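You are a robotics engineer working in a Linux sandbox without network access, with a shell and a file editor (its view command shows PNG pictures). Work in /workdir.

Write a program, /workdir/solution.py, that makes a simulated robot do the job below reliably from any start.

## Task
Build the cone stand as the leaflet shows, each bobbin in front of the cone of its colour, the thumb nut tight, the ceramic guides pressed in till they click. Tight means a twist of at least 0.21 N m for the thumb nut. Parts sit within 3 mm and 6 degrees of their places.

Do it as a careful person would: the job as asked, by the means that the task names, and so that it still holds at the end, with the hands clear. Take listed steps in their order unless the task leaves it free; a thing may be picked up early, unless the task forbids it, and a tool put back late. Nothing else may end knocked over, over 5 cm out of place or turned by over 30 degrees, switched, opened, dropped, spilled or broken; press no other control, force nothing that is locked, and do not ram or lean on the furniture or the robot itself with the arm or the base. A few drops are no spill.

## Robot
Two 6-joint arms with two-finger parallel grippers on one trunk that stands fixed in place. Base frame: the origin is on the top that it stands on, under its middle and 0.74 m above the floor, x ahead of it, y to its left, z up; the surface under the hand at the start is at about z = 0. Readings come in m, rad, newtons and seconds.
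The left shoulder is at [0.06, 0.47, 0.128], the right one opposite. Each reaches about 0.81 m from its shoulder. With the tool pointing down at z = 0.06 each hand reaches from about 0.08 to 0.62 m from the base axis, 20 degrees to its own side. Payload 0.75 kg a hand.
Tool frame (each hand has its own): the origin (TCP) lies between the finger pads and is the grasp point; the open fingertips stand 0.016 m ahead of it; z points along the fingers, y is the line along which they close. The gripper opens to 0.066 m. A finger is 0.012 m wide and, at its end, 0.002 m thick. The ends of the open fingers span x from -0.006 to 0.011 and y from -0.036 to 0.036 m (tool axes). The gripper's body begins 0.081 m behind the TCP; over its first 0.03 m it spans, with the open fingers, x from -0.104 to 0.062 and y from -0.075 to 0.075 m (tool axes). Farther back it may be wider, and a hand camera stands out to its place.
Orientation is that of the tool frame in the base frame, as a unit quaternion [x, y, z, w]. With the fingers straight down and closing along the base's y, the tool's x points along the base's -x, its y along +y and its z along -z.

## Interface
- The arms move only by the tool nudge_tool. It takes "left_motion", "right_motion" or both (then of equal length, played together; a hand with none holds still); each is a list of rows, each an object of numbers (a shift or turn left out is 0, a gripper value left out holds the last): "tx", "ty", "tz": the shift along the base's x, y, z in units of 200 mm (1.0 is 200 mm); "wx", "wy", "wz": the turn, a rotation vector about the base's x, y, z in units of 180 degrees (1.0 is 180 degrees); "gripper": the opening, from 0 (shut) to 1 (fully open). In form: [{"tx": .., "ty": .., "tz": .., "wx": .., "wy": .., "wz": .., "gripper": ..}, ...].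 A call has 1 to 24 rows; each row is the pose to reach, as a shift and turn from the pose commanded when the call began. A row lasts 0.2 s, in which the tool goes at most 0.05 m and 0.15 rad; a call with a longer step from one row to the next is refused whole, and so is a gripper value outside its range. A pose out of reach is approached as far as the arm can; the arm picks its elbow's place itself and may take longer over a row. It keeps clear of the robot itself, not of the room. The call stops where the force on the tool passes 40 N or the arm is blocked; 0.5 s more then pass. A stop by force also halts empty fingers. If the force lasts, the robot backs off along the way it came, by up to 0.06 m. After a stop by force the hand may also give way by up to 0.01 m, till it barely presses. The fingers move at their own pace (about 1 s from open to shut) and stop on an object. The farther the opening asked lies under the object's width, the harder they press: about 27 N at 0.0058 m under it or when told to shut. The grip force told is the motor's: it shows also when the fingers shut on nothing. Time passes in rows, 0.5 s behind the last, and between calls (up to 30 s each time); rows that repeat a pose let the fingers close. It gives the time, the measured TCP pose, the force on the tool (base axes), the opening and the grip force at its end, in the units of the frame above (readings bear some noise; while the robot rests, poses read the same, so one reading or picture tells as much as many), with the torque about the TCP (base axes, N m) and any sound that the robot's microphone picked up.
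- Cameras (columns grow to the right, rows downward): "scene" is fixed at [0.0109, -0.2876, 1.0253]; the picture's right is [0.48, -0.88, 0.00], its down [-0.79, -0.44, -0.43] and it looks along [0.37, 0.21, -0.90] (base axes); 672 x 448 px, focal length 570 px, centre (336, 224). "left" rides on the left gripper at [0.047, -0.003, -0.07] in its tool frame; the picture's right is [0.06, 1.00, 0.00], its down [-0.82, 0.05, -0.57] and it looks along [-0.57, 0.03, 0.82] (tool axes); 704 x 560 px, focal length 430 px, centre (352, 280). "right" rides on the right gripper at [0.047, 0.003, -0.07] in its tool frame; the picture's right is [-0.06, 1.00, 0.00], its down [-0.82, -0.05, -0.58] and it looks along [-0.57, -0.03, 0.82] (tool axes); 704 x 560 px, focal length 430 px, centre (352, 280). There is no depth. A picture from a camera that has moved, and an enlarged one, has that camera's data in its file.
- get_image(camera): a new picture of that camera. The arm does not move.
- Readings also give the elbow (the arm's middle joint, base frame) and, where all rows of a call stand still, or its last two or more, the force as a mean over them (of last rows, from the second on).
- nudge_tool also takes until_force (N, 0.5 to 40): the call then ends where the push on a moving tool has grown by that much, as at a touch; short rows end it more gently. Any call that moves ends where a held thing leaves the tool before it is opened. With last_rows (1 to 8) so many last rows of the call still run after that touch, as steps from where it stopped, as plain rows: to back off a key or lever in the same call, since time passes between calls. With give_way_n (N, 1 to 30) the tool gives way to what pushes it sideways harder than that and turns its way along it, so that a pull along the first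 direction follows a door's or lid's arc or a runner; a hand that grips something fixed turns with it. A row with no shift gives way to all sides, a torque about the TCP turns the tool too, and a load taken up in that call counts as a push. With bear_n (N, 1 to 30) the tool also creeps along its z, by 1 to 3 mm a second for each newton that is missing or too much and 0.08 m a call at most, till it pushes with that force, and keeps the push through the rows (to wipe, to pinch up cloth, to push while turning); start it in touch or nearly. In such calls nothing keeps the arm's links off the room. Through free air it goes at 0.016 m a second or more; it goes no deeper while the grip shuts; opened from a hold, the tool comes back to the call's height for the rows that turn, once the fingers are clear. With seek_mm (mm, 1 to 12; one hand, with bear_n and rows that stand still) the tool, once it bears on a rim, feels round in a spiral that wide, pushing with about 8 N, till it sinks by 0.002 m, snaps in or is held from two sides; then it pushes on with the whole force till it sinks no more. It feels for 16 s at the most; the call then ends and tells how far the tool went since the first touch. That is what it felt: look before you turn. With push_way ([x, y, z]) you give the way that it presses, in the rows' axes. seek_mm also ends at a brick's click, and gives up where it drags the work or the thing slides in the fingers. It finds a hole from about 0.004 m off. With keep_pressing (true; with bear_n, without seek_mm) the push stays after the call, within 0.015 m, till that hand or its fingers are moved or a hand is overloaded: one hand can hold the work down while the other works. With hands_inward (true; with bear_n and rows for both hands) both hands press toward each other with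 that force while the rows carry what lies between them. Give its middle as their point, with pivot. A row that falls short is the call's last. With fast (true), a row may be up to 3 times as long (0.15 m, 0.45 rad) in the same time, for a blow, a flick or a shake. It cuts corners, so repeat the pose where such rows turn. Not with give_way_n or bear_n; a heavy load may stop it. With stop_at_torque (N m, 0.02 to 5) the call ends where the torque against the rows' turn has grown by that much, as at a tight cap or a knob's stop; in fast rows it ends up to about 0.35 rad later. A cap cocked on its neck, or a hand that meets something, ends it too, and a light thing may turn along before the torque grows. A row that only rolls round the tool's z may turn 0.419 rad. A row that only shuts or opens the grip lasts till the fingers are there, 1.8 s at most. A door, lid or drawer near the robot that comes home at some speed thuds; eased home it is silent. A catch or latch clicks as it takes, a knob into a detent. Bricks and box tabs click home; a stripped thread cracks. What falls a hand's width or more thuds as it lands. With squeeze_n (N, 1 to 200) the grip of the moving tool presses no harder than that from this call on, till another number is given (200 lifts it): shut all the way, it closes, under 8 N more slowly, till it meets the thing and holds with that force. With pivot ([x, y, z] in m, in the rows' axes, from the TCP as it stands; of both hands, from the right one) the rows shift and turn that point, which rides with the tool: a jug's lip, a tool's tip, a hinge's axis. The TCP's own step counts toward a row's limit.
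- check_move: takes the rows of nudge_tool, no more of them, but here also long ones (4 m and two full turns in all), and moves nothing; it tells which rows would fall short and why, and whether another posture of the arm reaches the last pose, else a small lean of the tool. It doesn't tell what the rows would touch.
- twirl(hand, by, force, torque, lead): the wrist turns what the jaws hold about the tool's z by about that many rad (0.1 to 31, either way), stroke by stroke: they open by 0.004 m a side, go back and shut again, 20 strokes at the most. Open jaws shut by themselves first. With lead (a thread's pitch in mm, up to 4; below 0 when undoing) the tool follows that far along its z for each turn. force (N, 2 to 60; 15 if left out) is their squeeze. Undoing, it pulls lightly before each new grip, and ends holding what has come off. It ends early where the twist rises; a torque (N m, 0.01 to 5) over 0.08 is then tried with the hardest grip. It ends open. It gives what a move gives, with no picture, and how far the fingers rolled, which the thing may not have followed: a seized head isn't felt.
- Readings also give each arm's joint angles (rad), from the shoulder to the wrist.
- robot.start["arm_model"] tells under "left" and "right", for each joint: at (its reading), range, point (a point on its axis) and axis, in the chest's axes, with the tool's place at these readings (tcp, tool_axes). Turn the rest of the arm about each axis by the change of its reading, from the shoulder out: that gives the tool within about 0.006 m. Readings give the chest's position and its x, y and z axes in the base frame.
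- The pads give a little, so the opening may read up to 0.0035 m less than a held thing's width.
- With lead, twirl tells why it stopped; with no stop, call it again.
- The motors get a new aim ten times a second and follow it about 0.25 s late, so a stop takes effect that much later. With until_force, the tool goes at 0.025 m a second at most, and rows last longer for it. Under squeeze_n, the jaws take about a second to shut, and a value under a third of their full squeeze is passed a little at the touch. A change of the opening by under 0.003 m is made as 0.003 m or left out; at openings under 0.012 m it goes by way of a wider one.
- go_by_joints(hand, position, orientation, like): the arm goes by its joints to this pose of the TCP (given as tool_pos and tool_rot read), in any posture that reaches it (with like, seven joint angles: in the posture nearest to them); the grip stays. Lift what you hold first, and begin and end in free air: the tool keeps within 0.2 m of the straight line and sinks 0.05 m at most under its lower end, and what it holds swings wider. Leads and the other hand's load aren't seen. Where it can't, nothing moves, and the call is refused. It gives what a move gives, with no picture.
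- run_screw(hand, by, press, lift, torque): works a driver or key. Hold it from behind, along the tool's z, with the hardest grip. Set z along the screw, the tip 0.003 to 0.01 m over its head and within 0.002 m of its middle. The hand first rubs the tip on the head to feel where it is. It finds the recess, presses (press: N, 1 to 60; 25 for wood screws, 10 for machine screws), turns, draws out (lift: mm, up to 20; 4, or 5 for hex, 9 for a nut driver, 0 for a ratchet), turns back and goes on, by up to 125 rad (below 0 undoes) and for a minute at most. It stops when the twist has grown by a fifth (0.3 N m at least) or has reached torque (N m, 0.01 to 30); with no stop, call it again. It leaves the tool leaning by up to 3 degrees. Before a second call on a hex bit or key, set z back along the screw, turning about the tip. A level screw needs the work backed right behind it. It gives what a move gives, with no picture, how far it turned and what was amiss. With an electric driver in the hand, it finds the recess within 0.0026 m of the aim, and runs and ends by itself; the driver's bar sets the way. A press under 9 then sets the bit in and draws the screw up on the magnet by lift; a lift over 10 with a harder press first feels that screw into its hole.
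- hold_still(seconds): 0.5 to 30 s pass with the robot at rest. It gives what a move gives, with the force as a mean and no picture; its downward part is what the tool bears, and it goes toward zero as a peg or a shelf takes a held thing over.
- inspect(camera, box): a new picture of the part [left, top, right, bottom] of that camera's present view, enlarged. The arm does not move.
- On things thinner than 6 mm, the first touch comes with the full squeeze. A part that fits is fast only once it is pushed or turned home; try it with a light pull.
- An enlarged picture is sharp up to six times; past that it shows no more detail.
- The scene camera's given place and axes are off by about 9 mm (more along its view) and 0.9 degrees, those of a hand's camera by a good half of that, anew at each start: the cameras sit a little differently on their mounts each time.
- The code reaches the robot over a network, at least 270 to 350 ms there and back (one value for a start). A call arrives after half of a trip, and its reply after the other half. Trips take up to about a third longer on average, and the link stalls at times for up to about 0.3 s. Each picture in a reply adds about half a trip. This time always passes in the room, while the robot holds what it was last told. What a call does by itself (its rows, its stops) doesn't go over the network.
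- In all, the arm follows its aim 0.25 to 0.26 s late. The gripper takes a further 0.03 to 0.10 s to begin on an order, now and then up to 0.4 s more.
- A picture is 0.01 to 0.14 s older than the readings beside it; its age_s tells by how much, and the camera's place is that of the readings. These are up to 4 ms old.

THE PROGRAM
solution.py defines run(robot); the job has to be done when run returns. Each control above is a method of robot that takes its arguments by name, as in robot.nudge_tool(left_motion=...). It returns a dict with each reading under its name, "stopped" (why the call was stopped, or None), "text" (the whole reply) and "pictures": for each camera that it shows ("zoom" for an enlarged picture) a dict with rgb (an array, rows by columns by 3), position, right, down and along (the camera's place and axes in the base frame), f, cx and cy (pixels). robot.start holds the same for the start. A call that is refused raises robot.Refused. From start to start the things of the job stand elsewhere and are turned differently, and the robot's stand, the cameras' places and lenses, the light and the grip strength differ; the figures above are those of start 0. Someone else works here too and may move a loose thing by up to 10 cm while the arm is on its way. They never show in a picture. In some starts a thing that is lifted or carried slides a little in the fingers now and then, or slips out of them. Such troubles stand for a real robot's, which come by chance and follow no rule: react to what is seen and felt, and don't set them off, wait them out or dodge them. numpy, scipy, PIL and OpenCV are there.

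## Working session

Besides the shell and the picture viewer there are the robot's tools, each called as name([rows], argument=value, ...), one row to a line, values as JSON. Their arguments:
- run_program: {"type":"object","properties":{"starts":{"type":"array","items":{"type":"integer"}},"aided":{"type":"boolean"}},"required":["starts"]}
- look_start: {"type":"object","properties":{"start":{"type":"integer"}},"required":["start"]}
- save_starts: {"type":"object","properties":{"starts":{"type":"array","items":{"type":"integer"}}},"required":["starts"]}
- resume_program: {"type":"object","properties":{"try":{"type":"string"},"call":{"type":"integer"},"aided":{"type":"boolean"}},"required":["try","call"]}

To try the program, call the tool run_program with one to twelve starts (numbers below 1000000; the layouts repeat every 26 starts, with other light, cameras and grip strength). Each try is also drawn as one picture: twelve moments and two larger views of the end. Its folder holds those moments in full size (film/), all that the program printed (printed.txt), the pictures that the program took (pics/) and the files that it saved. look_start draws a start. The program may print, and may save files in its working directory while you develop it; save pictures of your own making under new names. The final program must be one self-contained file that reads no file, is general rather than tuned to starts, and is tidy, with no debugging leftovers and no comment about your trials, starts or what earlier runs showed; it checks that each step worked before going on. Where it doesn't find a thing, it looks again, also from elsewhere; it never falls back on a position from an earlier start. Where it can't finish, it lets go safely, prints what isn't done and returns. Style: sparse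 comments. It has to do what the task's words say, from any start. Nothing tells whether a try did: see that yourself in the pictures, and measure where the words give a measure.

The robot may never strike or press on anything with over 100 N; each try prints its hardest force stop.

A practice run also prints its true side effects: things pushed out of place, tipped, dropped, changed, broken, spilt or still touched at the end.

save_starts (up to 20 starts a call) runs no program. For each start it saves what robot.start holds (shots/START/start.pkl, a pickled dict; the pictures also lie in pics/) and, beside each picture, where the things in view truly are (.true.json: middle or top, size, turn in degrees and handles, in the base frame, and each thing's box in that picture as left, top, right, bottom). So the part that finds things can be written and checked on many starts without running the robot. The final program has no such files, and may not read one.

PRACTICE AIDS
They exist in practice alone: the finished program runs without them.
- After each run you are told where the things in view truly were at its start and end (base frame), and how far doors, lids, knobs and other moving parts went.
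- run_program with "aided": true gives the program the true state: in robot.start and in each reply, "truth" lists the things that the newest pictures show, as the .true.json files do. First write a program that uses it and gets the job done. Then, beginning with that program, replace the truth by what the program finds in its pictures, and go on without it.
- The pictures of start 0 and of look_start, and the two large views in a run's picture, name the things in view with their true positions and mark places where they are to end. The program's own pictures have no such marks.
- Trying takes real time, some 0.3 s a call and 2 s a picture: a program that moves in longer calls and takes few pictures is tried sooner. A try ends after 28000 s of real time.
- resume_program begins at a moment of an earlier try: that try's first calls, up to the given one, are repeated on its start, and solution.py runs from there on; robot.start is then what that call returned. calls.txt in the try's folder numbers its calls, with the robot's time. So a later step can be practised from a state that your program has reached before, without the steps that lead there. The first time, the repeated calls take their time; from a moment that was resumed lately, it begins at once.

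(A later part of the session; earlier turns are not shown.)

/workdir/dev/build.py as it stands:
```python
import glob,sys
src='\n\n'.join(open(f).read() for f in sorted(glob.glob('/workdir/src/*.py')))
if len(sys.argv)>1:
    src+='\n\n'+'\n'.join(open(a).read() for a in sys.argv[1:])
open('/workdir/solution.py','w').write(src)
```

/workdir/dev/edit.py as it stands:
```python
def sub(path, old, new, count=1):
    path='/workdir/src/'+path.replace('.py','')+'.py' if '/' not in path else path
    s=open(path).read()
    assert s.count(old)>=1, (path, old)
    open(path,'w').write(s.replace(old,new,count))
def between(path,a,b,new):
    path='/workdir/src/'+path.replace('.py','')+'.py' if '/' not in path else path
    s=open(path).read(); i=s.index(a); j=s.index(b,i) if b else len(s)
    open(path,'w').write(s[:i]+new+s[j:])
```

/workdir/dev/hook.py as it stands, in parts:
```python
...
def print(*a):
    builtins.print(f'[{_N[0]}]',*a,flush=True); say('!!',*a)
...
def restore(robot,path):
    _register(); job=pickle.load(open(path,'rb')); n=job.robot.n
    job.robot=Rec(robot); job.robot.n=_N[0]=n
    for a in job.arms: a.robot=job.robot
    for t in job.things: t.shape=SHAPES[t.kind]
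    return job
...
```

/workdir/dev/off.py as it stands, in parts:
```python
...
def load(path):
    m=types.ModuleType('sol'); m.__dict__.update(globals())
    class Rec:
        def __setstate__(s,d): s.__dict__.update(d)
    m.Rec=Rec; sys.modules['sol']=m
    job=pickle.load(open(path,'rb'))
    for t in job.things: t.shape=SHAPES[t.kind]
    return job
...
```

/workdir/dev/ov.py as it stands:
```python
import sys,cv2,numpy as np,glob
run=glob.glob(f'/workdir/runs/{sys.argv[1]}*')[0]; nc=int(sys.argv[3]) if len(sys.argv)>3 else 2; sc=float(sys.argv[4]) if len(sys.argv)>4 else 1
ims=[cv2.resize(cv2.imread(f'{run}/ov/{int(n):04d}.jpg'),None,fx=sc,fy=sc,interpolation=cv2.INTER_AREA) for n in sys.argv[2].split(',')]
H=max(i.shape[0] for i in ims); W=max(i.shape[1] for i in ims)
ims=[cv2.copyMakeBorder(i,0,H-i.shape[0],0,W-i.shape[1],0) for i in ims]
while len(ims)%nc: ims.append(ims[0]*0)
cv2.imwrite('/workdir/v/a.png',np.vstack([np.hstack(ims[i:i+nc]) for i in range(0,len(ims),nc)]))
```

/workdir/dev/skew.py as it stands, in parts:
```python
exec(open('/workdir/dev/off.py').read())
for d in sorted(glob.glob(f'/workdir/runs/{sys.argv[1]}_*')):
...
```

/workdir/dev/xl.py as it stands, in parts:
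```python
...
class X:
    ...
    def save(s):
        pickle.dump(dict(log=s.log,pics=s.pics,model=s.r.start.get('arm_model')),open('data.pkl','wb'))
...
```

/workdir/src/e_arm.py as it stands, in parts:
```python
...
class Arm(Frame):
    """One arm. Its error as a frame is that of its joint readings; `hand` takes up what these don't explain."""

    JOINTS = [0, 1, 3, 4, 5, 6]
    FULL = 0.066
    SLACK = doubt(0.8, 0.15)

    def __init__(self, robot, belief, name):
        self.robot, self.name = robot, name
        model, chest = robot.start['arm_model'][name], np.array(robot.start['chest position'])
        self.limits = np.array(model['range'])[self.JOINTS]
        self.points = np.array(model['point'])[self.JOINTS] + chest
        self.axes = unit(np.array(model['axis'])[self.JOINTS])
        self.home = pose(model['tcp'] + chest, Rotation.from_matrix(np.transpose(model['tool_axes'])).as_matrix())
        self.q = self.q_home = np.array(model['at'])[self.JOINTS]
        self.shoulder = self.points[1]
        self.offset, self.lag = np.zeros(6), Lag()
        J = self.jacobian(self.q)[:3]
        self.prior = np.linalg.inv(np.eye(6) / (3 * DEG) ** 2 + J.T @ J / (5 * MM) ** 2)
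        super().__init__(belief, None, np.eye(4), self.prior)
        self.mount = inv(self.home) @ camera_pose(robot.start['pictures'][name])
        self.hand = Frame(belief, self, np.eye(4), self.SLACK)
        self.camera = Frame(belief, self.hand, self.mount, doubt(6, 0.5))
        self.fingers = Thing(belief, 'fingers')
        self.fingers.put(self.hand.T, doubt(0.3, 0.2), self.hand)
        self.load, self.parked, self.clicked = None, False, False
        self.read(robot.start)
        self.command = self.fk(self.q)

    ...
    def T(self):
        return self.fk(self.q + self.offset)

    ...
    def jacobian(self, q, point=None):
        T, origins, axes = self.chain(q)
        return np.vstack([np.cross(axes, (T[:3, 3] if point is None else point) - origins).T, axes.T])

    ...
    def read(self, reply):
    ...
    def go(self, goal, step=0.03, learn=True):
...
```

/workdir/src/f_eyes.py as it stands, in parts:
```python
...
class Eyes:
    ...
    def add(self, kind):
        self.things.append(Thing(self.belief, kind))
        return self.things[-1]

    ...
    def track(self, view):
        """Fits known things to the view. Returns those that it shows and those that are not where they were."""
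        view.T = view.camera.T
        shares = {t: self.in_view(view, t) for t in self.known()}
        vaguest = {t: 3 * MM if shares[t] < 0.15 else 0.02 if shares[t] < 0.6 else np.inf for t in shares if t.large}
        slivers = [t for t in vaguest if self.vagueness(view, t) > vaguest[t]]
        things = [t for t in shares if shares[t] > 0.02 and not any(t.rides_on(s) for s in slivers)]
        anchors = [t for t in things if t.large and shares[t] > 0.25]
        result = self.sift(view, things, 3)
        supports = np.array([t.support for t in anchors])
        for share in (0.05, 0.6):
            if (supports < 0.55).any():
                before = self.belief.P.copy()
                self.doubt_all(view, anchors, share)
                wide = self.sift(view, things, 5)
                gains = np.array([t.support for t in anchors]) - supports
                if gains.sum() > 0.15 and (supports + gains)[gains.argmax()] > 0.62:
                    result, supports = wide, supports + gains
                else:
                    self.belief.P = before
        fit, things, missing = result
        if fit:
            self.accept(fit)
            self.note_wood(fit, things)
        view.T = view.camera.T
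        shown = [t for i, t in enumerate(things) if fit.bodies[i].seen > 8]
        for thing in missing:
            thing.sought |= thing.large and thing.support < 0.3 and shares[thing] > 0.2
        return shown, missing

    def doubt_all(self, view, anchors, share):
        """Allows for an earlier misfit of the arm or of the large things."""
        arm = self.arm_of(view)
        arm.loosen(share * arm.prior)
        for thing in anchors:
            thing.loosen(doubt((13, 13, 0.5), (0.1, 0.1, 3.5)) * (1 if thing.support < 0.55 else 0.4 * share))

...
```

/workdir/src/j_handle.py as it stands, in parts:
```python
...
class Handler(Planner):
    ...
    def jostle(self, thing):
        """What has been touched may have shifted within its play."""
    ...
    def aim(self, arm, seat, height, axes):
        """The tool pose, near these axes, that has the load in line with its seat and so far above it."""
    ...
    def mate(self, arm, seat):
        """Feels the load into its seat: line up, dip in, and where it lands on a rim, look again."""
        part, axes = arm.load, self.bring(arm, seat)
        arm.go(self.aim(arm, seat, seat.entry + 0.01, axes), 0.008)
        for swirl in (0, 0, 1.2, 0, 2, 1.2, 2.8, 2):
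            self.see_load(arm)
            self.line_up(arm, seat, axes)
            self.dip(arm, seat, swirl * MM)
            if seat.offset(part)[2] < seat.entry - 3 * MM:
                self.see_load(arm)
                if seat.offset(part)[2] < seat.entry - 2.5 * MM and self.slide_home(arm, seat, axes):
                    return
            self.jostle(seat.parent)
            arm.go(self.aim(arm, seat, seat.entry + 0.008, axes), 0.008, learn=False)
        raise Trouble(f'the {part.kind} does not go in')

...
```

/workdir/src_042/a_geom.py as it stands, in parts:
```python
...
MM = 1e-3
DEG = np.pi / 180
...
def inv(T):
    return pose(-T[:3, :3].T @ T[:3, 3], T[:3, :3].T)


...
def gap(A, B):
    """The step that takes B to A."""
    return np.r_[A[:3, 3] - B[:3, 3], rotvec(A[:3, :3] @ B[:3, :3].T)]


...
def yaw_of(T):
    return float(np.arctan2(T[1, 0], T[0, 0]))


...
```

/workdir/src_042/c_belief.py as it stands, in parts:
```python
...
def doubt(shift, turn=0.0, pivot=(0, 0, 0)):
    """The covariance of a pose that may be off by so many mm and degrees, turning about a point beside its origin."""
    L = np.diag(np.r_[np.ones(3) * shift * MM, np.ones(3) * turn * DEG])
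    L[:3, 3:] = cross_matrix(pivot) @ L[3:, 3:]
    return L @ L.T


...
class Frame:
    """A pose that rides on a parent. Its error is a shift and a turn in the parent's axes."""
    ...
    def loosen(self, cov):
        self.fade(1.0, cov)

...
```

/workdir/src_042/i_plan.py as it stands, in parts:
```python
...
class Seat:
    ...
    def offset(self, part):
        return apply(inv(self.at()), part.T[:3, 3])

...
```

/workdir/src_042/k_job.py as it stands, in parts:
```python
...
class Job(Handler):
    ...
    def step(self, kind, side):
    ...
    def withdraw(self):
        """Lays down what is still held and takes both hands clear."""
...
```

resume_program(try="036_start250", call=30)

```text
start 250: the program ran to its end; ended at 446 s after 189 calls; force stops 0; side effects: none; picture: runs/045_start250/film.png
truly, at the start (base frame, m): cone stand base middle [0.319, -0.08, 0.021], turned -156.0 degrees; square mast middle [0.429, -0.402, 0.121], turned -87.0 degrees; spindle middle [0.33, 0.126, 0.062], turned 81.0 degrees; cone dish middle [0.358, 0.299, 0.015], turned 81.0 degrees; felt pad middle [0.26, 0.21, 0.02], turned 81.0 degrees; brown thread cone middle [0.427, 0.197, 0.05], turned 81.0 degrees; large brown bobbin middle [0.355, -0.42, 0.015], turned 93.0 degrees; spindle middle [0.409, 0.114, 0.062], turned 81.0 degrees; cone dish middle [0.343, 0.21, 0.015], turned 81.0 degrees; felt pad middle [0.248, 0.133, 0.02], turned 81.0 degrees; cone holder middle [0.257, 0.277, 0.027], turned -132.0 degrees; blue thread cone middle [0.441, 0.286, 0.05], turned 81.0 degrees; large blue bobbin middle [0.336, -0.351, 0.015], turned 118.0 degrees; guide arm middle [0.276, -0.339, 0.022], turned -87.0 degrees; thick washer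 middle [0.421, -0.327, 0.019], turned 93.0 degrees; thumb nut middle [0.417, -0.257, 0.018], turned 93.0 degrees
truly, at the end (base frame, m): cone stand base middle [0.224, -0.063, 0.021], turned -158.0 degrees; square mast middle [0.427, -0.402, 0.121], turned -88.0 degrees; spindle middle [0.291, -0.047, 0.067], turned 48.0 degrees; cone dish middle [0.358, 0.299, 0.015], turned 81.0 degrees; felt pad middle [0.26, 0.21, 0.02], turned 81.0 degrees; cone holder middle [0.268, 0.369, 0.022], turned 106.0 degrees; brown thread cone middle [0.427, 0.197, 0.05], turned 81.0 degrees; large brown bobbin middle [0.231, -0.011, 0.02], turned 101.0 degrees; spindle middle [0.409, 0.114, 0.062], turned 81.0 degrees; cone dish middle [0.343, 0.21, 0.015], turned 81.0 degrees; felt pad middle [0.248, 0.133, 0.02], turned 81.0 degrees; cone holder middle [0.257, 0.277, 0.027], turned -132.0 degrees; blue thread cone middle [0.441, 0.286, 0.05], turned 81.0 degrees; large blue bobbin middle [0.183, -0.031, 0.02], turned 180.0 degrees; guide arm middle [0.274, -0.339, 0.022], turned -88.0 degrees; thick washer middle [0.419, -0.328, 0.019], turned 92.0 degrees
[178] the spindle does not go in; trying again
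```

```bash
cd /workdir; grep -v "go miss" runs/045_start250/log.txt | cut -c1-170 | sed -n '/checkpoint bobbin0/,$p' | grep -v "^  \[.*track.*bobb.*dish" | head -130
```

```text
== checkpoint bobbin0 call 48 cpu 10 02:19:34
  [50] track 0.80 z3.4 0.3s righ90 bobb73 bobb75 mast78 guid82 wash74 guid69
    off [ 38.2 426.   -4.1] tilt 0.0
plan bobbin right Seat tilt 15 take 64 at [ 352. -418.   15.] 0.9s
  [52] track 0.77 z3.0 0.2s righ73 bobb81 guid70 wash83 nut71
  [54] track 0.78 z2.0 0.3s righ69 bobb85 guid67 wash85 nut68
  59 grip 24.4
    off [-1.3 -1.  20.3] tilt 0.6
    off [-0.  -0.3 13.5] tilt 0.3
    off [ 0.  -0.5 20. ] tilt 0.5
    off [ 0.9  0.3 15.8] tilt 0.1
    off [-1.  -0.7 21.8] tilt 0.7
    off [ 0.5 -0.4 13.2] tilt 0.2
    off [-1.1 -1.  21.8] tilt 0.9
    off [ 0.3 -0.8 12. ] tilt 0.2
    off [ 0.1 -0.  11.8] tilt 0.2
    off [ 0.1 -0.  11.8] tilt 0.2
    off [0.  0.  1.7] tilt 0.3
    off [-0.5 -0.5  0.7] tilt 0.3
  91 grip 32.5
    off [-0.2 -0.5 -0.1] tilt 0.6
== checkpoint bobbin1 call 93 cpu 21 02:20:46
  [95] track 0.82 z2.8 0.3s righ89 bobb76 mast87 guid81 wash82 nut75 guid66 guid58
    off [-21.5 354.   -4.6] tilt 0.4
plan bobbin right Seat tilt -0 take 14 at [ 333. -349.   15.] 0.0s
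  [97] track 0.80 z2.0 0.2s righ86 bobb78 wash84 guid71
  [99] track 0.80 z1.9 0.2s righ79 bobb79 wash86 guid76
  101 grip 23.9
  [106] track 0.81 z0.8 0.2s base83 left68 bobb80 felt85
    off [-0.7 -1.2 19.6] tilt 0.7
    off [-0.1 -0.1 14.9] tilt 0.2
  [112] track 0.80 z1.0 0.2s base83 left68 bobb78 felt83
    off [-1.  -0.9 19.8] tilt 0.5
    off [ 0.4 -0.7 11.9] tilt 0.5
  [116] track 0.80 z0.9 0.3s base79 left63 bobb81 felt84
    off [ 0.2 -0.1 11.6] tilt 0.5
    off [ 0.2 -0.1 11.6] tilt 0.5
  [118] track 0.77 z1.0 0.2s base79 left59 bobb80 felt49
    off [-0.6 -0.2  0.3] tilt 0.2
  119 grip 32.0
  [121] track 0.81 z1.7 0.3s base80 left75 bobb83 felt85
    off [-0.3 -0.2 -0.7] tilt 0.3
== checkpoint spindle0 call 121 cpu 26 02:21:28
  [124] wide try [('base', 0.14), ('left tray', 0.07)] 0.05
  [124] track 0.86 z5.2 1.5s base70 left95 spin83 spin73 dish86 dish90 cone90 cone91
    off [ -99.6 -144.1   -5. ] tilt 0.2
plan spindle left Seat tilt 15 take -55 at [300. 105.  60.] 0.0s
  [126] track 0.79 z3.2 0.2s base72 left91 bobb59 spin85 spin61 cone90
  [128] track 0.79 z1.2 0.2s base74 left89 bobb62 spin83 spin67 cone90
  132 grip 8.6
  [134] track 0.82 z1.5 0.4s base76 left92 bobb57 spin87 spin70 cone90
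  [136] wide try [('base', 0.82), ('right tray', -0.11)] 0.05
  [136] wide try [('base', 0.84), ('right tray', 0.05)] 0.6
  [136] track 0.80 z4.0 1.2s base84 spin80 MISS right tray 0.00 MISS mast 0.17
  [138] wide try [('base', 0.8), ('right tray', -0.04)] 0.05
  [138] wide try [('base', 0.8), ('right tray', 0.14)] 0.6
  [138] track 0.78 z0.8 1.6s base80 spin81 MISS right tray 0.13 MISS mast 0.10
    off [-0.3  1.  20.2] tilt 0.3
    off [-0.7  0.2 17.5] tilt 0.1
  [142] wide try [('base', 0.82), ('right tray', -0.07)] 0.05
  [142] wide try [('base', 0.82), ('right tray', 0.0)] 0.6
  [142] track 0.80 z0.6 1.5s base82 spin82 MISS right tray -0.05 MISS mast 0.12
    off [-0.6 -0.4 24.8] tilt 0.3
    off [-0.6 -1.6 17.4] tilt 0.5
  [149] wide try [('base', 0.82), ('right tray', -0.07)] 0.05
  [149] wide try [('base', 0.83), ('right tray', 0.09)] 0.6
  [149] track 0.80 z0.6 1.6s base83 spin82 MISS right tray 0.11 MISS mast 0.13
    off [-0.2  0.2 21.7] tilt 0.4
    off [-0.1  1.  17.4] tilt 0.3
  [154] wide try [('base', 0.81), ('right tray', -0.08)] 0.05
  [154] wide try [('base', 0.81), ('right tray', 0.16)] 0.6
  [154] track 0.77 z2.4 1.6s base81 guid53 spin78 MISS right tray -0.02 MISS mast 0.20
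    off [-0.1  2.3 27.9] tilt 1.0
    off [-0.   1.4 16.8] tilt 0.1
  [159] wide try [('base', 0.81), ('right tray', -0.08)] 0.05
  [159] wide try [('base', 0.81), ('right tray', 0.04)] 0.6
  [159] track 0.79 z0.9 1.7s base81 spin82 MISS right tray 0.02 MISS mast 0.18 MISS guide 0.57
    off [ 0.2 -0.9 19.9] tilt 0.1
    off [-0.4 -0.1 17.1] tilt 0.2
  [166] recheck moved spindle [ 2.81 -0.15 -0.78] [ 0.11  2.87 -0.23] score 0.82
  [166] wide try [('base', 0.82), ('right tray', 0.06)] 0.05
  [166] wide try [('base', 0.81), ('right tray', 0.09)] 0.6
  [166] track 0.80 z0.7 1.2s base81 spin85 MISS right tray -0.11 MISS mast 0.25 MISS guide 0.58
    off [ 0.3  1.6 24.7] tilt 0.7
    off [-0.4  0.3 17.1] tilt 0.2
  [170] wide try [('base', 0.83), ('right tray', 0.06)] 0.05
  [170] wide try [('base', 0.83), ('right tray', 0.27)] 0.6
  [170] track 0.80 z1.6 1.4s base83 spin78 MISS right tray 0.14 MISS mast 0.27 MISS guide 0.56
    off [-0.7  1.  24.7] tilt 0.6
    off [-3.  -0.2 17.1] tilt 0.5
  [175] recheck moved spindle [ 3.76  0.07 -1.49] [-0.04  3.58  0.05] score 0.85
  [175] wide try [('base', 0.81), ('right tray', 0.2)] 0.05
  [175] wide try [('base', 0.82), ('right tray', 0.23)] 0.6
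  [175] track 0.81 z0.7 1.2s base82 spin87 MISS right tray 0.38 MISS mast 0.29
    off [-0.6  1.8 26.8] tilt 0.7
    off [ 0.4  0.5 17. ] tilt 0.1
!! the spindle does not go in; trying again
  179 grip 8.6
  [183] track 0.80 z1.8 0.8s righ89 mast79 guid75 wash79 nut80 guid54 guid67 MISS base 0.34
  [185] wide try [('base', 0.81), ('right tray', 0.06)] 0.05
  [185] wide try [('base', 0.82), ('right tray', 0.15)] 0.6
  [185] track 0.78 z1.9 1.3s base82 spin76 MISS right tray 0.12 MISS bobbin 0.37 MISS guide arm 0.06 MISS nut 0.36
  [187] wide try [('base', 0.81), ('right tray', 0.03)] 0.05
  [187] wide try [('base', 0.81), ('right tray', 0.15)] 0.6
  [187] track 0.78 z1.9 1.3s base81 spin79 MISS right tray 0.16 MISS bobbin 0.29 MISS guide arm 0.18 MISS nut 0.23
    off [-0.1  1.3 22.7] tilt 0.5
    off [ 0.7 -0.1 15.1] tilt 0.3
  [192] wide try [('base', 0.82), ('right tray', 0.03)] 0.05
  [192] wide try [('base', 0.82), ('right tray', 0.16)] 0.6
  [192] track 0.79 z1.6 1.1s base82 spin80 MISS right tray 0.14 MISS guide arm 0.39 MISS nut 0.24
    off [-0.9  0.8 21.6] tilt 0.5
    off [-0.5  1.3 17.9] tilt 0.3
  [199] wide try [('base', 0.81), ('right tray', 0.04)] 0.05
  [199] wide try [('base', 0.81), ('right tray', 0.19)] 0.6
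  [199] track 0.79 z1.6 1.7s base81 spin80 MISS right tray 0.09 MISS bobbin 0.29 MISS guide arm 0.91 MISS nut 0.21
    off [-0.2  0.  21.2] tilt 0.4
    off [-0.6  0.2 17.9] tilt 0.3
  [204] wide try [('base', 0.8), ('right tray', 0.05)] 0.05
  [204] wide try [('base', 0.81), ('right tray', 0.08)] 0.6
  [204] track 0.79 z1.6 1.6s base81 spin84 MISS right tray 0.08 MISS guide arm 0.36 MISS nut 0.05
    off [ 0.   0.8 23.3] tilt 0.7
    off [ 1.1  0.3 12.8] tilt 0.3
  [210] wide try [('base', 0.79), ('right tray', 0.05)] 0.05
  [210] wide try [('base', 0.8), ('right tray', -0.04)] 0.6
  [210] track 0.79 z0.7 1.7s base80 spin85 MISS right tray 0.10 MISS bobbin 0.31 MISS guide arm 0.34 MISS nut 0.33
    off [-0.1  0.2 12.7] tilt 0.2
    off [-0.1  0.2 12.7] tilt 0.2
  [212] track 0.76 z0.7 0.3s base80 bobb43 spin81 MISS right tray 0.07 MISS guide arm 0.24
    off [0.2 0.4 1.5] tilt 0.4
  [214] track 0.75 z0.7 0.5s base79 bobb42 spin80 MISS right tray 0.08 MISS guide arm 0.21
```

```bash
cd /workdir; python3 dev/ov.py 045_start250 124,136,183,187 2 0.8; cat > dev/t40.py <<'E'
exec(open('/workdir/dev/off.py').read())
for p in sorted(glob.glob('/workdir/runs/036_start250/ck/*.pkl'))+sorted(glob.glob('/workdir/runs/045_start250/ck/*.pkl')):
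    J=load(p); print(p.split('/')[-3][:3],p.split('/')[-1][:14],'L',np.round(J.left.offset/DEG,1),'cam',np.round(gap(J.left.camera.local,J.left.mount)*np.repeat([1e3,1/DEG],3),1),'base',np.round(J.base.T[:3,3]*1e3),round(yaw_of(J.base.T)/DEG,1),'LT',np.round(J.trays[J.left].T[:3,3]*1e3),round(yaw_of(J.trays[J.left].T)/DEG,1),'RT',np.round(J.trays[J.right].T[:3,3]*1e3))
E
OMP_NUM_THREADS=1 python3 dev/t40.py | cut -c1-220
```

```text
036 0030_base.pkl L [ 7.2  1.5 -1.9 -6.7  1.9 -0.3] cam [ 13.7  -3.  -15.9  -0.4   0.    0.2] base [317. -78.  -1.] -156.5 LT [319. 191.   0.] -14.3 RT [ 348. -332.    0.]
036 0051_bobbin0.p L [ 7.1  1.3 -1.8 -6.7  1.9 -0.2] cam [ 13.7  -3.  -16.   -0.4   0.1   0.2] base [221. -60.  -1.] -158.7 LT [344. 219.  -0.] -9.2 RT [ 348. -331.    0.]
036 0096_bobbin1.p L [ 7.2  1.4 -1.9 -6.7  1.9 -0.2] cam [ 13.7  -3.  -15.9  -0.4   0.1   0.2] base [220. -62.  -1.] -158.4 LT [343. 218.  -1.] -9.0 RT [ 349. -333.    0.]
036 0122_spindle0. L [ 7.2  1.4 -1.9 -6.7  1.9 -0.2] cam [ 13.7  -3.  -15.9  -0.4   0.1   0.2] base [220. -62.  -1.] -158.5 LT [343. 218.  -1.] -9.0 RT [ 349. -333.    0.]
036 0308_spindle1. L [ 4.   0.2 -0.4 -6.9  1.1  0.9] cam [ 13.7  -2.7 -16.3  -0.3   0.2   0.2] base [203. -65.  -1.] -159.5 LT [339. 220.  -1.] -8.7 RT [ 329. -338.   -0.]
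036 0375_dish0.pkl L [ 3.3  0.4 -0.6 -7.   1.6  0.4] cam [ 13.5  -2.6 -16.3  -0.2   0.2   0.2] base [209. -62.  -1.] -159.3 LT [337. 215.  -1.] -9.8 RT [ 334. -335.   -0.]
036 0397_dish1.pkl L [ 3.3  0.3 -0.5 -7.   1.6  0.3] cam [ 13.5  -2.6 -16.2  -0.3   0.1   0.2] base [209. -62.  -1.] -159.5 LT [336. 215.  -1.] -9.9 RT [ 334. -335.   -0.]
036 0427_felt0.pkl L [ 3.3  0.3 -0.4 -7.   1.6  0.3] cam [ 13.4  -2.6 -16.1  -0.3   0.1   0.2] base [209. -62.  -1.] -159.4 LT [336. 214.  -1.] -9.9 RT [ 334. -335.   -0.]
036 0450_felt1.pkl L [ 3.3  0.2 -0.3 -7.   1.6  0.3] cam [ 13.2  -2.6 -16.   -0.3   0.1   0.2] base [209. -62.  -1.] -159.3 LT [337. 216.  -2.] -9.8 RT [ 333. -334.   -0.]
036 0477_holder0.p L [ 3.3  0.2 -0.3 -7.   1.6  0.3] cam [ 13.1  -2.6 -16.   -0.3   0.1   0.2] base [209. -62.  -1.] -159.5 LT [336. 216.  -2.] -9.9 RT [ 333. -334.   -0.]
036 0499_holder1.p L [ 3.3  0.2 -0.3 -7.   1.6  0.3] cam [ 13.1  -2.6 -16.   -0.3   0.1   0.2] base [209. -62.  -1.] -159.4 LT [336. 216.  -2.] -10.0 RT [ 333. -334.   -0.]
036 0531_cone0.pkl L [ 3.3  0.2 -0.3 -7.   1.6  0.3] cam [ 12.8  -2.6 -16.   -0.3   0.1   0.2] base [209. -62.  -1.] -159.4 LT [337. 215.  -2.] -10.0 RT [ 334. -335.    0.]
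036 0556_cone1.pkl L [ 3.3  0.3 -0.3 -7.   1.6  0.3] cam [ 12.8  -2.6 -16.   -0.3   0.1   0.2] base [209. -62.  -1.] -159.5 LT [336. 215.  -2.] -10.0 RT [ 334. -335.    0.]
036 0591_mast0.pkl L [ 3.3  0.2 -0.3 -7.   1.6  0.3] cam [ 12.8  -2.6 -15.9  -0.3   0.1   0.2] base [209. -62.  -1.] -159.5 LT [336. 215.  -2.] -10.0 RT [ 334. -335.    0.]
036 0621_guidearm0 L [ 2.4  0.4 -0.5 -7.   1.6  0.2] cam [ 12.7  -2.7 -15.9  -0.3   0.1   0.1] base [218. -61.  -1.] -158.5 LT [341. 219.  -2.] -9.1 RT [ 346. -332.    0.]
036 0651_washer0.p L [ 2.4  0.4 -0.5 -7.   1.6  0.2] cam [ 12.6  -2.8 -15.9  -0.3   0.1   0.1] base [218. -61.  -1.] -158.3 LT [341. 219.  -1.] -8.9 RT [ 349. -331.    0.]
036 0673_nut0.pkl L [ 2.4  0.4 -0.5 -7.   1.6  0.2] cam [ 12.6  -2.8 -15.9  -0.3   0.1   0.1] base [219. -61.  -1.] -158.2 LT [341. 219.  -1.] -8.9 RT [ 349. -331.    0.]
036 0806_guide0.pk L [ 2.4  0.4 -0.5 -7.   1.6  0.2] cam [ 12.7  -2.8 -15.8  -0.4   0.1   0.1] base [219. -61.  -1.] -158.4 LT [341. 219.  -1.] -8.9 RT [ 349. -331.    0.]
036 0861_guide1.pk L [ 2.4  0.4 -0.5 -7.   1.6  0.2] cam [ 12.7  -2.8 -15.8  -0.4   0.1   0.1] base [219. -61.  -1.] -158.4 LT [341. 219.  -1.] -8.9 RT [ 348. -331.    0.]
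036 0896_square.pk L [ 2.4  0.4 -0.5 -7.   1.6  0.2] cam [ 12.7  -2.8 -15.8  -0.4   0.1   0.1] base [219. -61.  -1.] -158.2 LT [341. 219.  -1.] -8.9 RT [ 348. -332.    1.]
036 0900_end.pkl L [ 2.4  0.4 -0.5 -7.   1.6  0.2] cam [ 12.7  -2.8 -15.8  -0.4   0.1   0.1] base [219. -61.  -1.] -158.2 LT [341. 219.  -1.] -8.9 RT [ 348. -332.    1.]
045 0030_base.pkl L [ 7.2  1.5 -1.9 -6.7  1.9 -0.3] cam [ 13.7  -3.  -15.9  -0.4   0.    0.2] base [317. -78.  -1.] -156.5 LT [319. 191.   0.] -14.3 RT [ 348. -332.    0.]
045 0048_bobbin0.p L [ 7.2  1.5 -1.9 -6.7  1.9 -0.3] cam [ 13.7  -3.  -15.9  -0.4   0.    0.2] base [224. -58.  -1.] -158.7 LT [347. 218.  -0.] -9.6 RT [ 348. -333.    0.]
045 0093_bobbin1.p L [ 7.3  1.6 -2.  -6.7  1.9 -0.3] cam [ 13.8  -3.  -15.9  -0.4   0.    0.2] base [223. -60.  -1.] -158.2 LT [344. 217.  -1.] -9.1 RT [ 349. -333.    0.]
045 0121_spindle0. L [ 7.3  1.6 -2.  -6.7  1.8 -0.3] cam [ 13.8  -3.  -15.9  -0.4   0.    0.2] base [223. -61.  -1.] -158.2 LT [344. 217.  -1.] -9.1 RT [ 349. -333.    0.]
```

View /workdir/v/a.png

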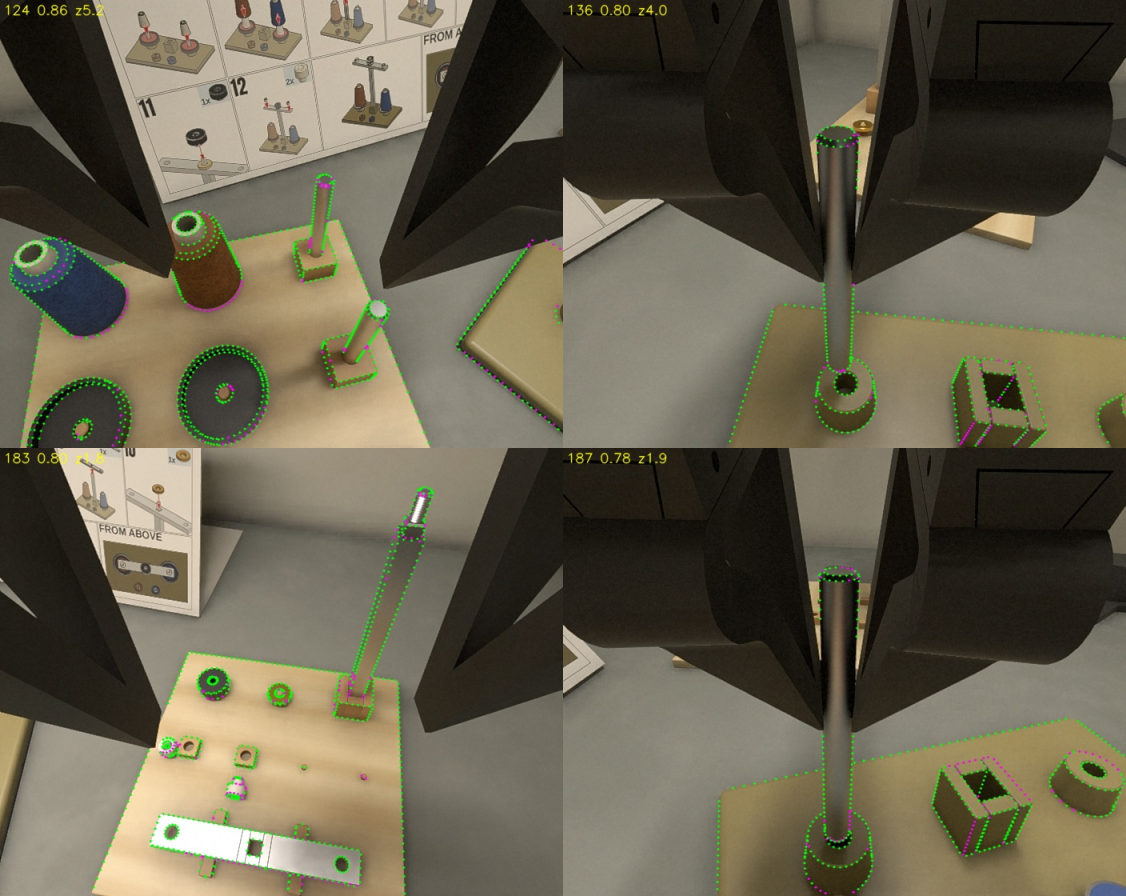

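```bash
cd /workdir; cat > dev/t41.py <<'E'
exec(open('/workdir/dev/off.py').read())
rows=[];seen=set()
for p in sorted(glob.glob('/workdir/runs/0[23]*_start*/ck/*end.pkl')):
    s=p.split('/')[-3].split('start')[1]
    if s in seen: continue
    try: J=load(p)
    except Exception as e: continue
    seen.add(s)
    for a in J.arms:
        d=gap(a.camera.local,a.mount); R=a.mount[:3,:3]
        Jq=a.jacobian(a.q_home)
        rows.append(np.r_[int(s),a is J.right,a.offset/DEG,R.T@d[:3]*1e3,R.T@d[3:]/DEG,Jq[:3]@a.offset*1e3,Jq[3:]@a.offset/DEG])
rows=np.array(rows); np.save('/workdir/dev/cal.npy',rows); np.set_printoptions(linewidth=220,suppress=True,precision=1)
print(len(rows))
for r in (0,1):
    x=rows[rows[:,1]==r][:,2:]
    print('mean',x.mean(0)); print('std ',x.std(0)); print('max ',np.abs(x).max(0))
    print(np.round(np.corrcoef(x[:,:6].T),2))
x=rows[:,2:8]; 
print(rows[np.argsort(-np.abs(x).max(1))[:8]])
print(np.round(np.sqrt(np.diag(J.left.prior))/DEG,1))
E
OMP_NUM_THREADS=1 python3 dev/t41.py | cut -c1-220
```

```text
88
mean [ 0.1  0.  -0.1  0.  -0.1  0.3 -1.1  0.1  0.1  0.1  0.1 -0.  -0.3 -1.2  0.7 -0.1 -0.1  0.2]
std  [1.1 0.5 0.4 3.2 1.4 2.1 3.1 2.9 7.  0.4 0.3 0.3 4.1 5.3 1.9 2.4 2.5 2.3]
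max  [ 2.4  0.8  1.   7.   3.   9.  11.   8.1 20.3  1.   0.7  0.7  9.6 11.5  4.3  6.2  5.4  9. ]
[[ 1.   0.7 -0.6 -0.9 -0.3 -0. ]
 [ 0.7  1.  -0.9 -0.7  0.1  0. ]
 [-0.6 -0.9  1.   0.6 -0.2  0.3]
 [-0.9 -0.7  0.6  1.   0.   0. ]
 [-0.3  0.1 -0.2  0.   1.  -0.1]
 [-0.   0.   0.3  0.  -0.1  1. ]]
mean [-0.1  0.1 -0.1 -0.3  0.7 -0.2 -0.4 -1.3  1.6 -0.1 -0.2  0.   0.  -2.6 -0.1 -0.7  0.2  0. ]
std  [0.9 0.3 0.3 2.3 1.3 1.9 2.9 3.4 5.9 0.3 0.3 0.2 2.7 5.5 1.8 2.1 1.7 1.8]
max  [ 2.   0.6  0.7  5.9  3.6  3.9  8.   9.2 14.2  0.7  0.6  0.8  7.  13.8  3.9  4.7  4.5  4.1]
[[ 1.   0.7 -0.4 -0.9 -0.2  0.3]
 [ 0.7  1.  -0.7 -0.9  0.2  0.3]
 [-0.4 -0.7  1.   0.4 -0.1 -0.3]
 [-0.9 -0.9  0.4  1.  -0.2 -0.3]
 [-0.2  0.2 -0.1 -0.2  1.  -0.1]
 [ 0.3  0.3 -0.3 -0.3 -0.1  1. ]]
[[145.    0.   -0.1   0.1   0.1   1.8  -1.8   9.    2.6  -2.7  15.    0.5   0.2  -0.3  -0.8  -8.2  -1.1  -2.3   0.4   9. ]
 [241.    0.    1.7   0.7  -0.5  -7.    0.1  -1.1   4.2   1.6  -0.6   0.8   0.    0.2   9.6   4.4  -2.6   4.4  -5.2  -1.1]
 [250.    0.    2.4   0.4  -0.5  -7.    1.6   0.2  -2.   -1.4 -20.3   0.1   0.3   0.3   4.    7.4   0.2   5.6  -4.4  -1.6]
 [163.    0.    1.8   0.7  -0.6  -7.    0.2  -1.2   1.8   0.2   7.6   0.2  -0.1   0.    7.7   3.3  -2.9   4.2  -5.4  -1.5]
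 [172.    0.    2.3   0.6  -0.8  -6.9   1.8   0.3   1.6   1.1   3.8   0.7  -0.1  -0.1   2.9   6.9  -0.5   6.2  -3.5  -1.6]
 [216.    1.    1.6   0.5  -0.5  -5.9   0.4   2.7  -1.9   5.1  -2.   -0.5   0.3   0.2   7.   -4.1  -1.8  -3.9  -4.5  -1.6]
 [219.    0.   -1.8  -0.7   0.5   5.3   1.1   1.9   0.1  -0.8  -0.4  -0.3   0.5  -0.1  -7.5   2.1   2.6  -2.5   4.7   3.3]
 [141.    0.   -2.   -0.7   0.6   5.3   1.    1.7   1.5  -2.5   1.4  -0.3  -0.2  -0.1  -5.5   3.7   2.9  -2.4   4.7   3.1]]
[1.6 1.5 1.7 2.6 2.3 3. ]
```

```bash
cd /workdir; cat > dev/t42.py <<'E'
exec(open('/workdir/dev/off.py').read())
rows=np.load('/workdir/dev/cal.npy'); np.set_printoptions(linewidth=220,suppress=True,precision=1)
data=[];seen=set()
for p in sorted(glob.glob('/workdir/runs/0[23]*_start*/ck/*end.pkl')):
    s=int(p.split('/')[-3].split('start')[1])
    if s%26 in seen: continue
    try: J=load(p)
    except Exception as e: continue
    seen.add(s%26)
    for a in J.arms: data.append((a.offset.copy(),a.jacobian(a.q_home)[:3],s))
print(len(data))
def z2(sig,tcp):
    out=[];ll=0
    for o,Jq,s in data:
        Pi=np.diag(1/(np.array(sig)*DEG)**2)+Jq.T@Jq/(tcp*MM)**2
        out.append(o@Pi@o); ll+=-.5*out[-1]+.5*np.linalg.slogdet(Pi)[1]
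    return np.sqrt(out),ll/len(data)
for sig,tcp in (([3]*6,5),([2,.9,.9,4.5,2,3],6),([2,1,1,5,2,2.5],7),([3,1,1,5,2,2.5],6),([3,.7,.7,5,1.6,2.2],5),([3,1.2,1.2,5,2,3],6)):
    z,ll=z2(sig,tcp); print(sig,tcp,'ll %.2f'%ll,'z mean %.2f'%z.mean(),np.sort(z)[-5:])
from scipy.optimize import minimize
r=minimize(lambda x:-z2(np.exp(x[:6]),np.exp(x[6]))[1],np.log([2,1,1,4,2,2,5])); print(np.exp(r.x),-r.fun)
E
OMP_NUM_THREADS=1 python3 dev/t42.py | cut -c1-220
```

```text
52
[3, 3, 3, 3, 3, 3] 5 ll 20.16 z mean 1.88 [3.  3.  3.1 3.3 3.5]
[2, 0.9, 0.9, 4.5, 2, 3] 6 ll 20.98 z mean 1.83 [2.8 2.9 2.9 3.2 3.5]
[2, 1, 1, 5, 2, 2.5] 7 ll 20.78 z mean 1.76 [2.5 2.6 2.7 2.9 3.9]
[3, 1, 1, 5, 2, 2.5] 6 ll 20.80 z mean 1.81 [2.7 2.9 2.9 3.  4. ]
[3, 0.7, 0.7, 5, 1.6, 2.2] 5 ll 21.11 z mean 2.17 [3.3 3.5 3.6 3.7 4.6]
[3, 1.2, 1.2, 5, 2, 3] 6 ll 20.59 z mean 1.72 [2.7 2.9 2.9 3.  3.4]
[   1.1    0.5    0.4 2197.9  547.7    2.3    4.6] 21.72607297258943
```

```bash
cd /workdir; python3 - <<'E'
exec(open('/workdir/dev/edit.py').read())
sub('f_eyes','for share in (0.05, 0.6):','for share in (0.05, 0.35):')
sub('f_eyes','0.4 * share))','0.6 * share))')
sub('e_arm','np.linalg.inv(np.eye(6) / (3 * DEG) ** 2 + J.T @ J / (5 * MM) ** 2)','np.linalg.inv(np.diag(1 / self.ERRORS ** 2) + J.T @ J / (6.5 * MM) ** 2)')
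sub('e_arm','''    SLACK = doubt(0.8, 0.15)
''','''    ERRORS = np.array([2, 1, 1, 5, 2.2, 3]) * DEG
    SLACK = doubt(0.8, 0.15)
''')
sub('e_arm','''        self.camera = Frame(belief, self.hand, self.mount, doubt(6, 0.5))
''','''        along = np.r_[self.mount[:3, 2] * 7 * MM, 0, 0, 0]
        self.camera = Frame(belief, self.hand, self.mount, doubt(4, 0.5) + np.outer(along, along))
''')
sub('j_handle','''            self.jostle(seat.parent)
            arm.go(self.aim(arm, seat, seat.entry + 0.008''','''            self.jostle(seat.parent)
            arm.hand.loosen(2 * arm.SLACK)
            arm.go(self.aim(arm, seat, seat.entry + 0.008''')
E
cat > dev/x8.py <<'E'
def run(robot):
    job=restore(robot,'/workdir/runs/045_start250/ck/0121_spindle0.pkl')
    for _ in range(2):
        job.step(*job.todo[0]); job.todo.pop(0)
    job.withdraw()
E
python3 dev/build.py dev/hook.py dev/x8.py; sed -n 1,3p runs/045_start250/calls.txt; wc -l runs/045_start250/calls.txt
```

```text
1 1.5 s nudge_tool
2 3.2 s nudge_tool
3 3.5 s get_image
219 runs/045_start250/calls.txt
```

resume_program(try="045_start250", call=121)

```text
start 250: the program ran to its end; ended at 482 s after 110 calls; force stops 0; side effects: none; picture: runs/046_start250/film.png
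truly, at the start (base frame, m): cone stand base middle [0.319, -0.08, 0.021], turned -156.0 degrees; square mast middle [0.429, -0.402, 0.121], turned -87.0 degrees; spindle middle [0.33, 0.126, 0.062], turned 81.0 degrees; cone dish middle [0.358, 0.299, 0.015], turned 81.0 degrees; felt pad middle [0.26, 0.21, 0.02], turned 81.0 degrees; brown thread cone middle [0.427, 0.197, 0.05], turned 81.0 degrees; large brown bobbin middle [0.355, -0.42, 0.015], turned 93.0 degrees; spindle middle [0.409, 0.114, 0.062], turned 81.0 degrees; cone dish middle [0.343, 0.21, 0.015], turned 81.0 degrees; felt pad middle [0.248, 0.133, 0.02], turned 81.0 degrees; cone holder middle [0.257, 0.277, 0.027], turned -132.0 degrees; blue thread cone middle [0.441, 0.286, 0.05], turned 81.0 degrees; large blue bobbin middle [0.336, -0.351, 0.015], turned 118.0 degrees; guide arm middle [0.276, -0.339, 0.022], turned -87.0 degrees; thick washer middle [0.421, -0.327, 0.019], turned 93.0 degrees; thumb nut middle [0.417, -0.257, 0.018], turned 93.0 degrees
truly, at the end (base frame, m): cone stand base middle [0.224, -0.062, 0.021], turned -158.0 degrees; square mast middle [0.427, -0.402, 0.121], turned -88.0 degrees; spindle middle [0.291, -0.046, 0.067], turned 72.0 degrees; cone dish middle [0.357, 0.299, 0.015], turned 81.0 degrees; felt pad middle [0.26, 0.21, 0.02], turned 81.0 degrees; cone holder middle [0.268, 0.369, 0.022], turned 106.0 degrees; brown thread cone middle [0.427, 0.197, 0.05], turned 81.0 degrees; large brown bobbin middle [0.231, -0.011, 0.02], turned 83.0 degrees; spindle middle [0.164, -0.097, 0.067], turned 55.0 degrees; cone dish middle [0.343, 0.21, 0.015], turned 81.0 degrees; felt pad middle [0.248, 0.133, 0.02], turned 81.0 degrees; cone holder middle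 [0.257, 0.278, 0.027], turned -132.0 degrees; blue thread cone middle [0.441, 0.286, 0.05], turned 81.0 degrees; large blue bobbin middle [0.183, -0.031, 0.02], turned 180.0 degrees; guide arm middle [0.274, -0.339, 0.022], turned -88.0 degrees; thick washer middle [0.419, -0.328, 0.019], turned 92.0 degrees
```

```bash
cd /workdir; cat runs/046_start250/printed.txt; grep -v "go miss\|wide try" runs/046_start250/log.txt | cut -c1-130 | head -90
```

```text
== checkpoint spindle0 call 121 cpu 1 02:28:32
  [124] track 0.87 z3.6 2.8s left95 spin84 spin75 dish85 dish92 cone89 cone91 MISS base 0.20 MISS bobbin -0.05
     vague b0.95/18
  [127] track 0.80 z3.2 3.8s base79 left84 righ80 bobb75 bobb78 guid78 nut71 guid77 spin79 spin71 dish69 dish71 felt80 cone83 cone
  [130] track 0.86 z3.4 2.9s base64 left95 spin81 spin78 dish88 dish90 cone89 cone92
    off [ -99.4 -144.    -5.1] tilt 0.1
plan spindle left Seat tilt 15 take -58 at [304. 107.  60.] 0.1s
  [132] track 0.75 z2.9 0.3s base68 left91 bobb53 spin83 spin67 cone88
  [134] track 0.77 z1.1 0.2s base68 left93 bobb56 spin86 spin67 cone89
  138 grip 8.6
  [140] track 0.78 z1.1 0.3s base74 left91 bobb54 spin81 spin71 cone91
     vague r0.29/8
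  [142] track 0.78 z4.3 1.9s base83 spin78 MISS right tray -0.08 MISS mast 0.17 MISS washer -0.07
     vague r0.30/7
  [144] track 0.80 z1.4 1.5s base83 spin80 MISS right tray 0.07 MISS mast 0.23 MISS washer -0.13
    off [-0.7 -0.5 21.8] tilt 0.3
    off [-0.8 -1.6 17.4] tilt 0.4
     vague r0.29/8
  [151] track 0.81 z1.0 1.8s base82 spin83 MISS right tray -0.10 MISS mast 0.24 MISS washer -0.13
    off [-0.3  1.5 23.8] tilt 0.8
    off [ 0.1  0.8 17.7] tilt 0.3
     vague r0.29/8
  [158] track 0.80 z0.8 1.6s base82 spin83 MISS right tray -0.06 MISS mast 0.20
    off [ 0.4  1.4 23.4] tilt 0.7
    off [-0.9  1.4 17.5] tilt 0.2
  [164] recheck moved spindle [ 0.83  0.47 -0.15] [-0.44  0.93 -0.09] score 0.82
     vague r0.29/8
  [164] track 0.82 z1.4 2.2s base83 spin85 MISS right tray -0.05 MISS mast 0.17
    off [ 0.3 -0.6 22.8] tilt 0.4
    off [ 0.  -0.6 17.3] tilt 0.1
  [171] track 0.79 z0.7 1.7s base83 spin84 MISS right tray 0.07 MISS mast 0.23
    off [-0.3  0.2 22.6] tilt 0.5
    off [-3.  -0.3 17.3] tilt 0.1
  [177] track 0.79 z1.4 1.3s base82 spin83 MISS right tray 0.06 MISS mast 0.21
    off [-0.2  1.  22.7] tilt 0.5
    off [-0.8  0.2 17.4] tilt 0.1
  [181] track 0.80 z0.6 1.3s base81 spin84 MISS right tray 0.14 MISS mast 0.44
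    off [-0.8 -0.2 25.7] tilt 0.5
    off [-0.8 -2.8 17.5] tilt 0.4
  [188] track 0.77 z2.4 2.4s base81 spin79 MISS right tray 0.21 MISS mast 0.02
    off [ 0.5  1.  25.2] tilt 0.8
    off [ 1.2 -1.2 10.8] tilt 0.6
  [192] track 0.77 z1.5 4.1s base79 spin76 MISS right tray 0.17 MISS mast 0.19 MISS washer -0.12
    off [-0.1 -1.4 10.5] tilt 0.2
    off [-0.1 -1.4 10.5] tilt 0.2
  [194] track 0.74 z2.1 4.0s base79 spin68 MISS right tray 0.12 MISS mast 0.12
    off [-0.4  1.4 -0.7] tilt 0.0
  195 grip 15.6
  [197] track 0.85 z1.1 4.6s base87 spin86 MISS right tray 0.12 MISS mast 0.19 MISS washer -0.13 MISS guide 0.02 MISS guide 0.15
    off [-0.2  0.  -0.7] tilt 0.3
== checkpoint spindle1 call 197 cpu 48 02:31:26
  [200] track 0.79 z1.7 0.4s righ89 mast80 guid73 wash78 nut80 guid55 guid70
  [203] track 0.86 z1.8 0.4s base88 left91 spin75 dish70 cone90 cone80
    off [-305.1 -102.4   -6.9] tilt 0.1
plan spindle left Seat tilt 15 take -55 at [373.  90.  60.] 0.1s
  [205] track 0.86 z0.8 0.2s base83 left92 spin82 cone80
  [207] track 0.84 z0.5 0.1s base82 left91 spin79 cone78
  210 grip 8.6
  [212] track 0.87 z1.1 0.3s base82 left91 spin85 cone84
  [214] track 0.81 z2.0 0.4s base82 spin81 MISS right tray 0.04 MISS guide 0.22
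  [216] track 0.81 z0.6 0.4s base83 spin80 MISS right tray -0.03
    off [ 0.8  0.8 23.7] tilt 0.6
    off [ 0.3 -0.7 17.5] tilt 0.2
  [220] track 0.82 z1.1 0.4s base83 spin85 MISS guide 0.28
    off [ 0.5  1.  23.9] tilt 0.6
    off [ 0.9 -1.1  9.3] tilt 0.8
  [225] track 0.77 z1.4 0.2s base80 spin70
    off [-0.3 -1.4  8.9] tilt 0.4
    off [-0.3 -1.4  8.9] tilt 0.4
  [227] track 0.77 z1.4 0.2s base79 spin73
    off [-0.1  0.1 -0.4] tilt 0.3
  228 grip 15.6
  [230] track 0.85 z1.2 0.7s base85 spin89 MISS right tray 0.10 MISS nut 0.03 MISS guide 0.11
    off [ 0.2 -0.  -0.6] tilt 0.3
```

```bash
cd /workdir; python3 dev/ov.py 046_start250 158,171,181,216 2 0.8; python3 - <<'E'
import cv2,numpy as np
ims=[cv2.resize(cv2.imread(f'/workdir/runs/046_start250/ov/{n:04d}.jpg')[380:560,260:460],None,fx=3,fy=3,interpolation=cv2.INTER_CUBIC) for n in (158,171,181,216)]
cv2.imwrite('/workdir/v/a.png',np.vstack([np.hstack(ims[:2]),np.hstack(ims[2:])]))
E
```

```text
(no output)
```

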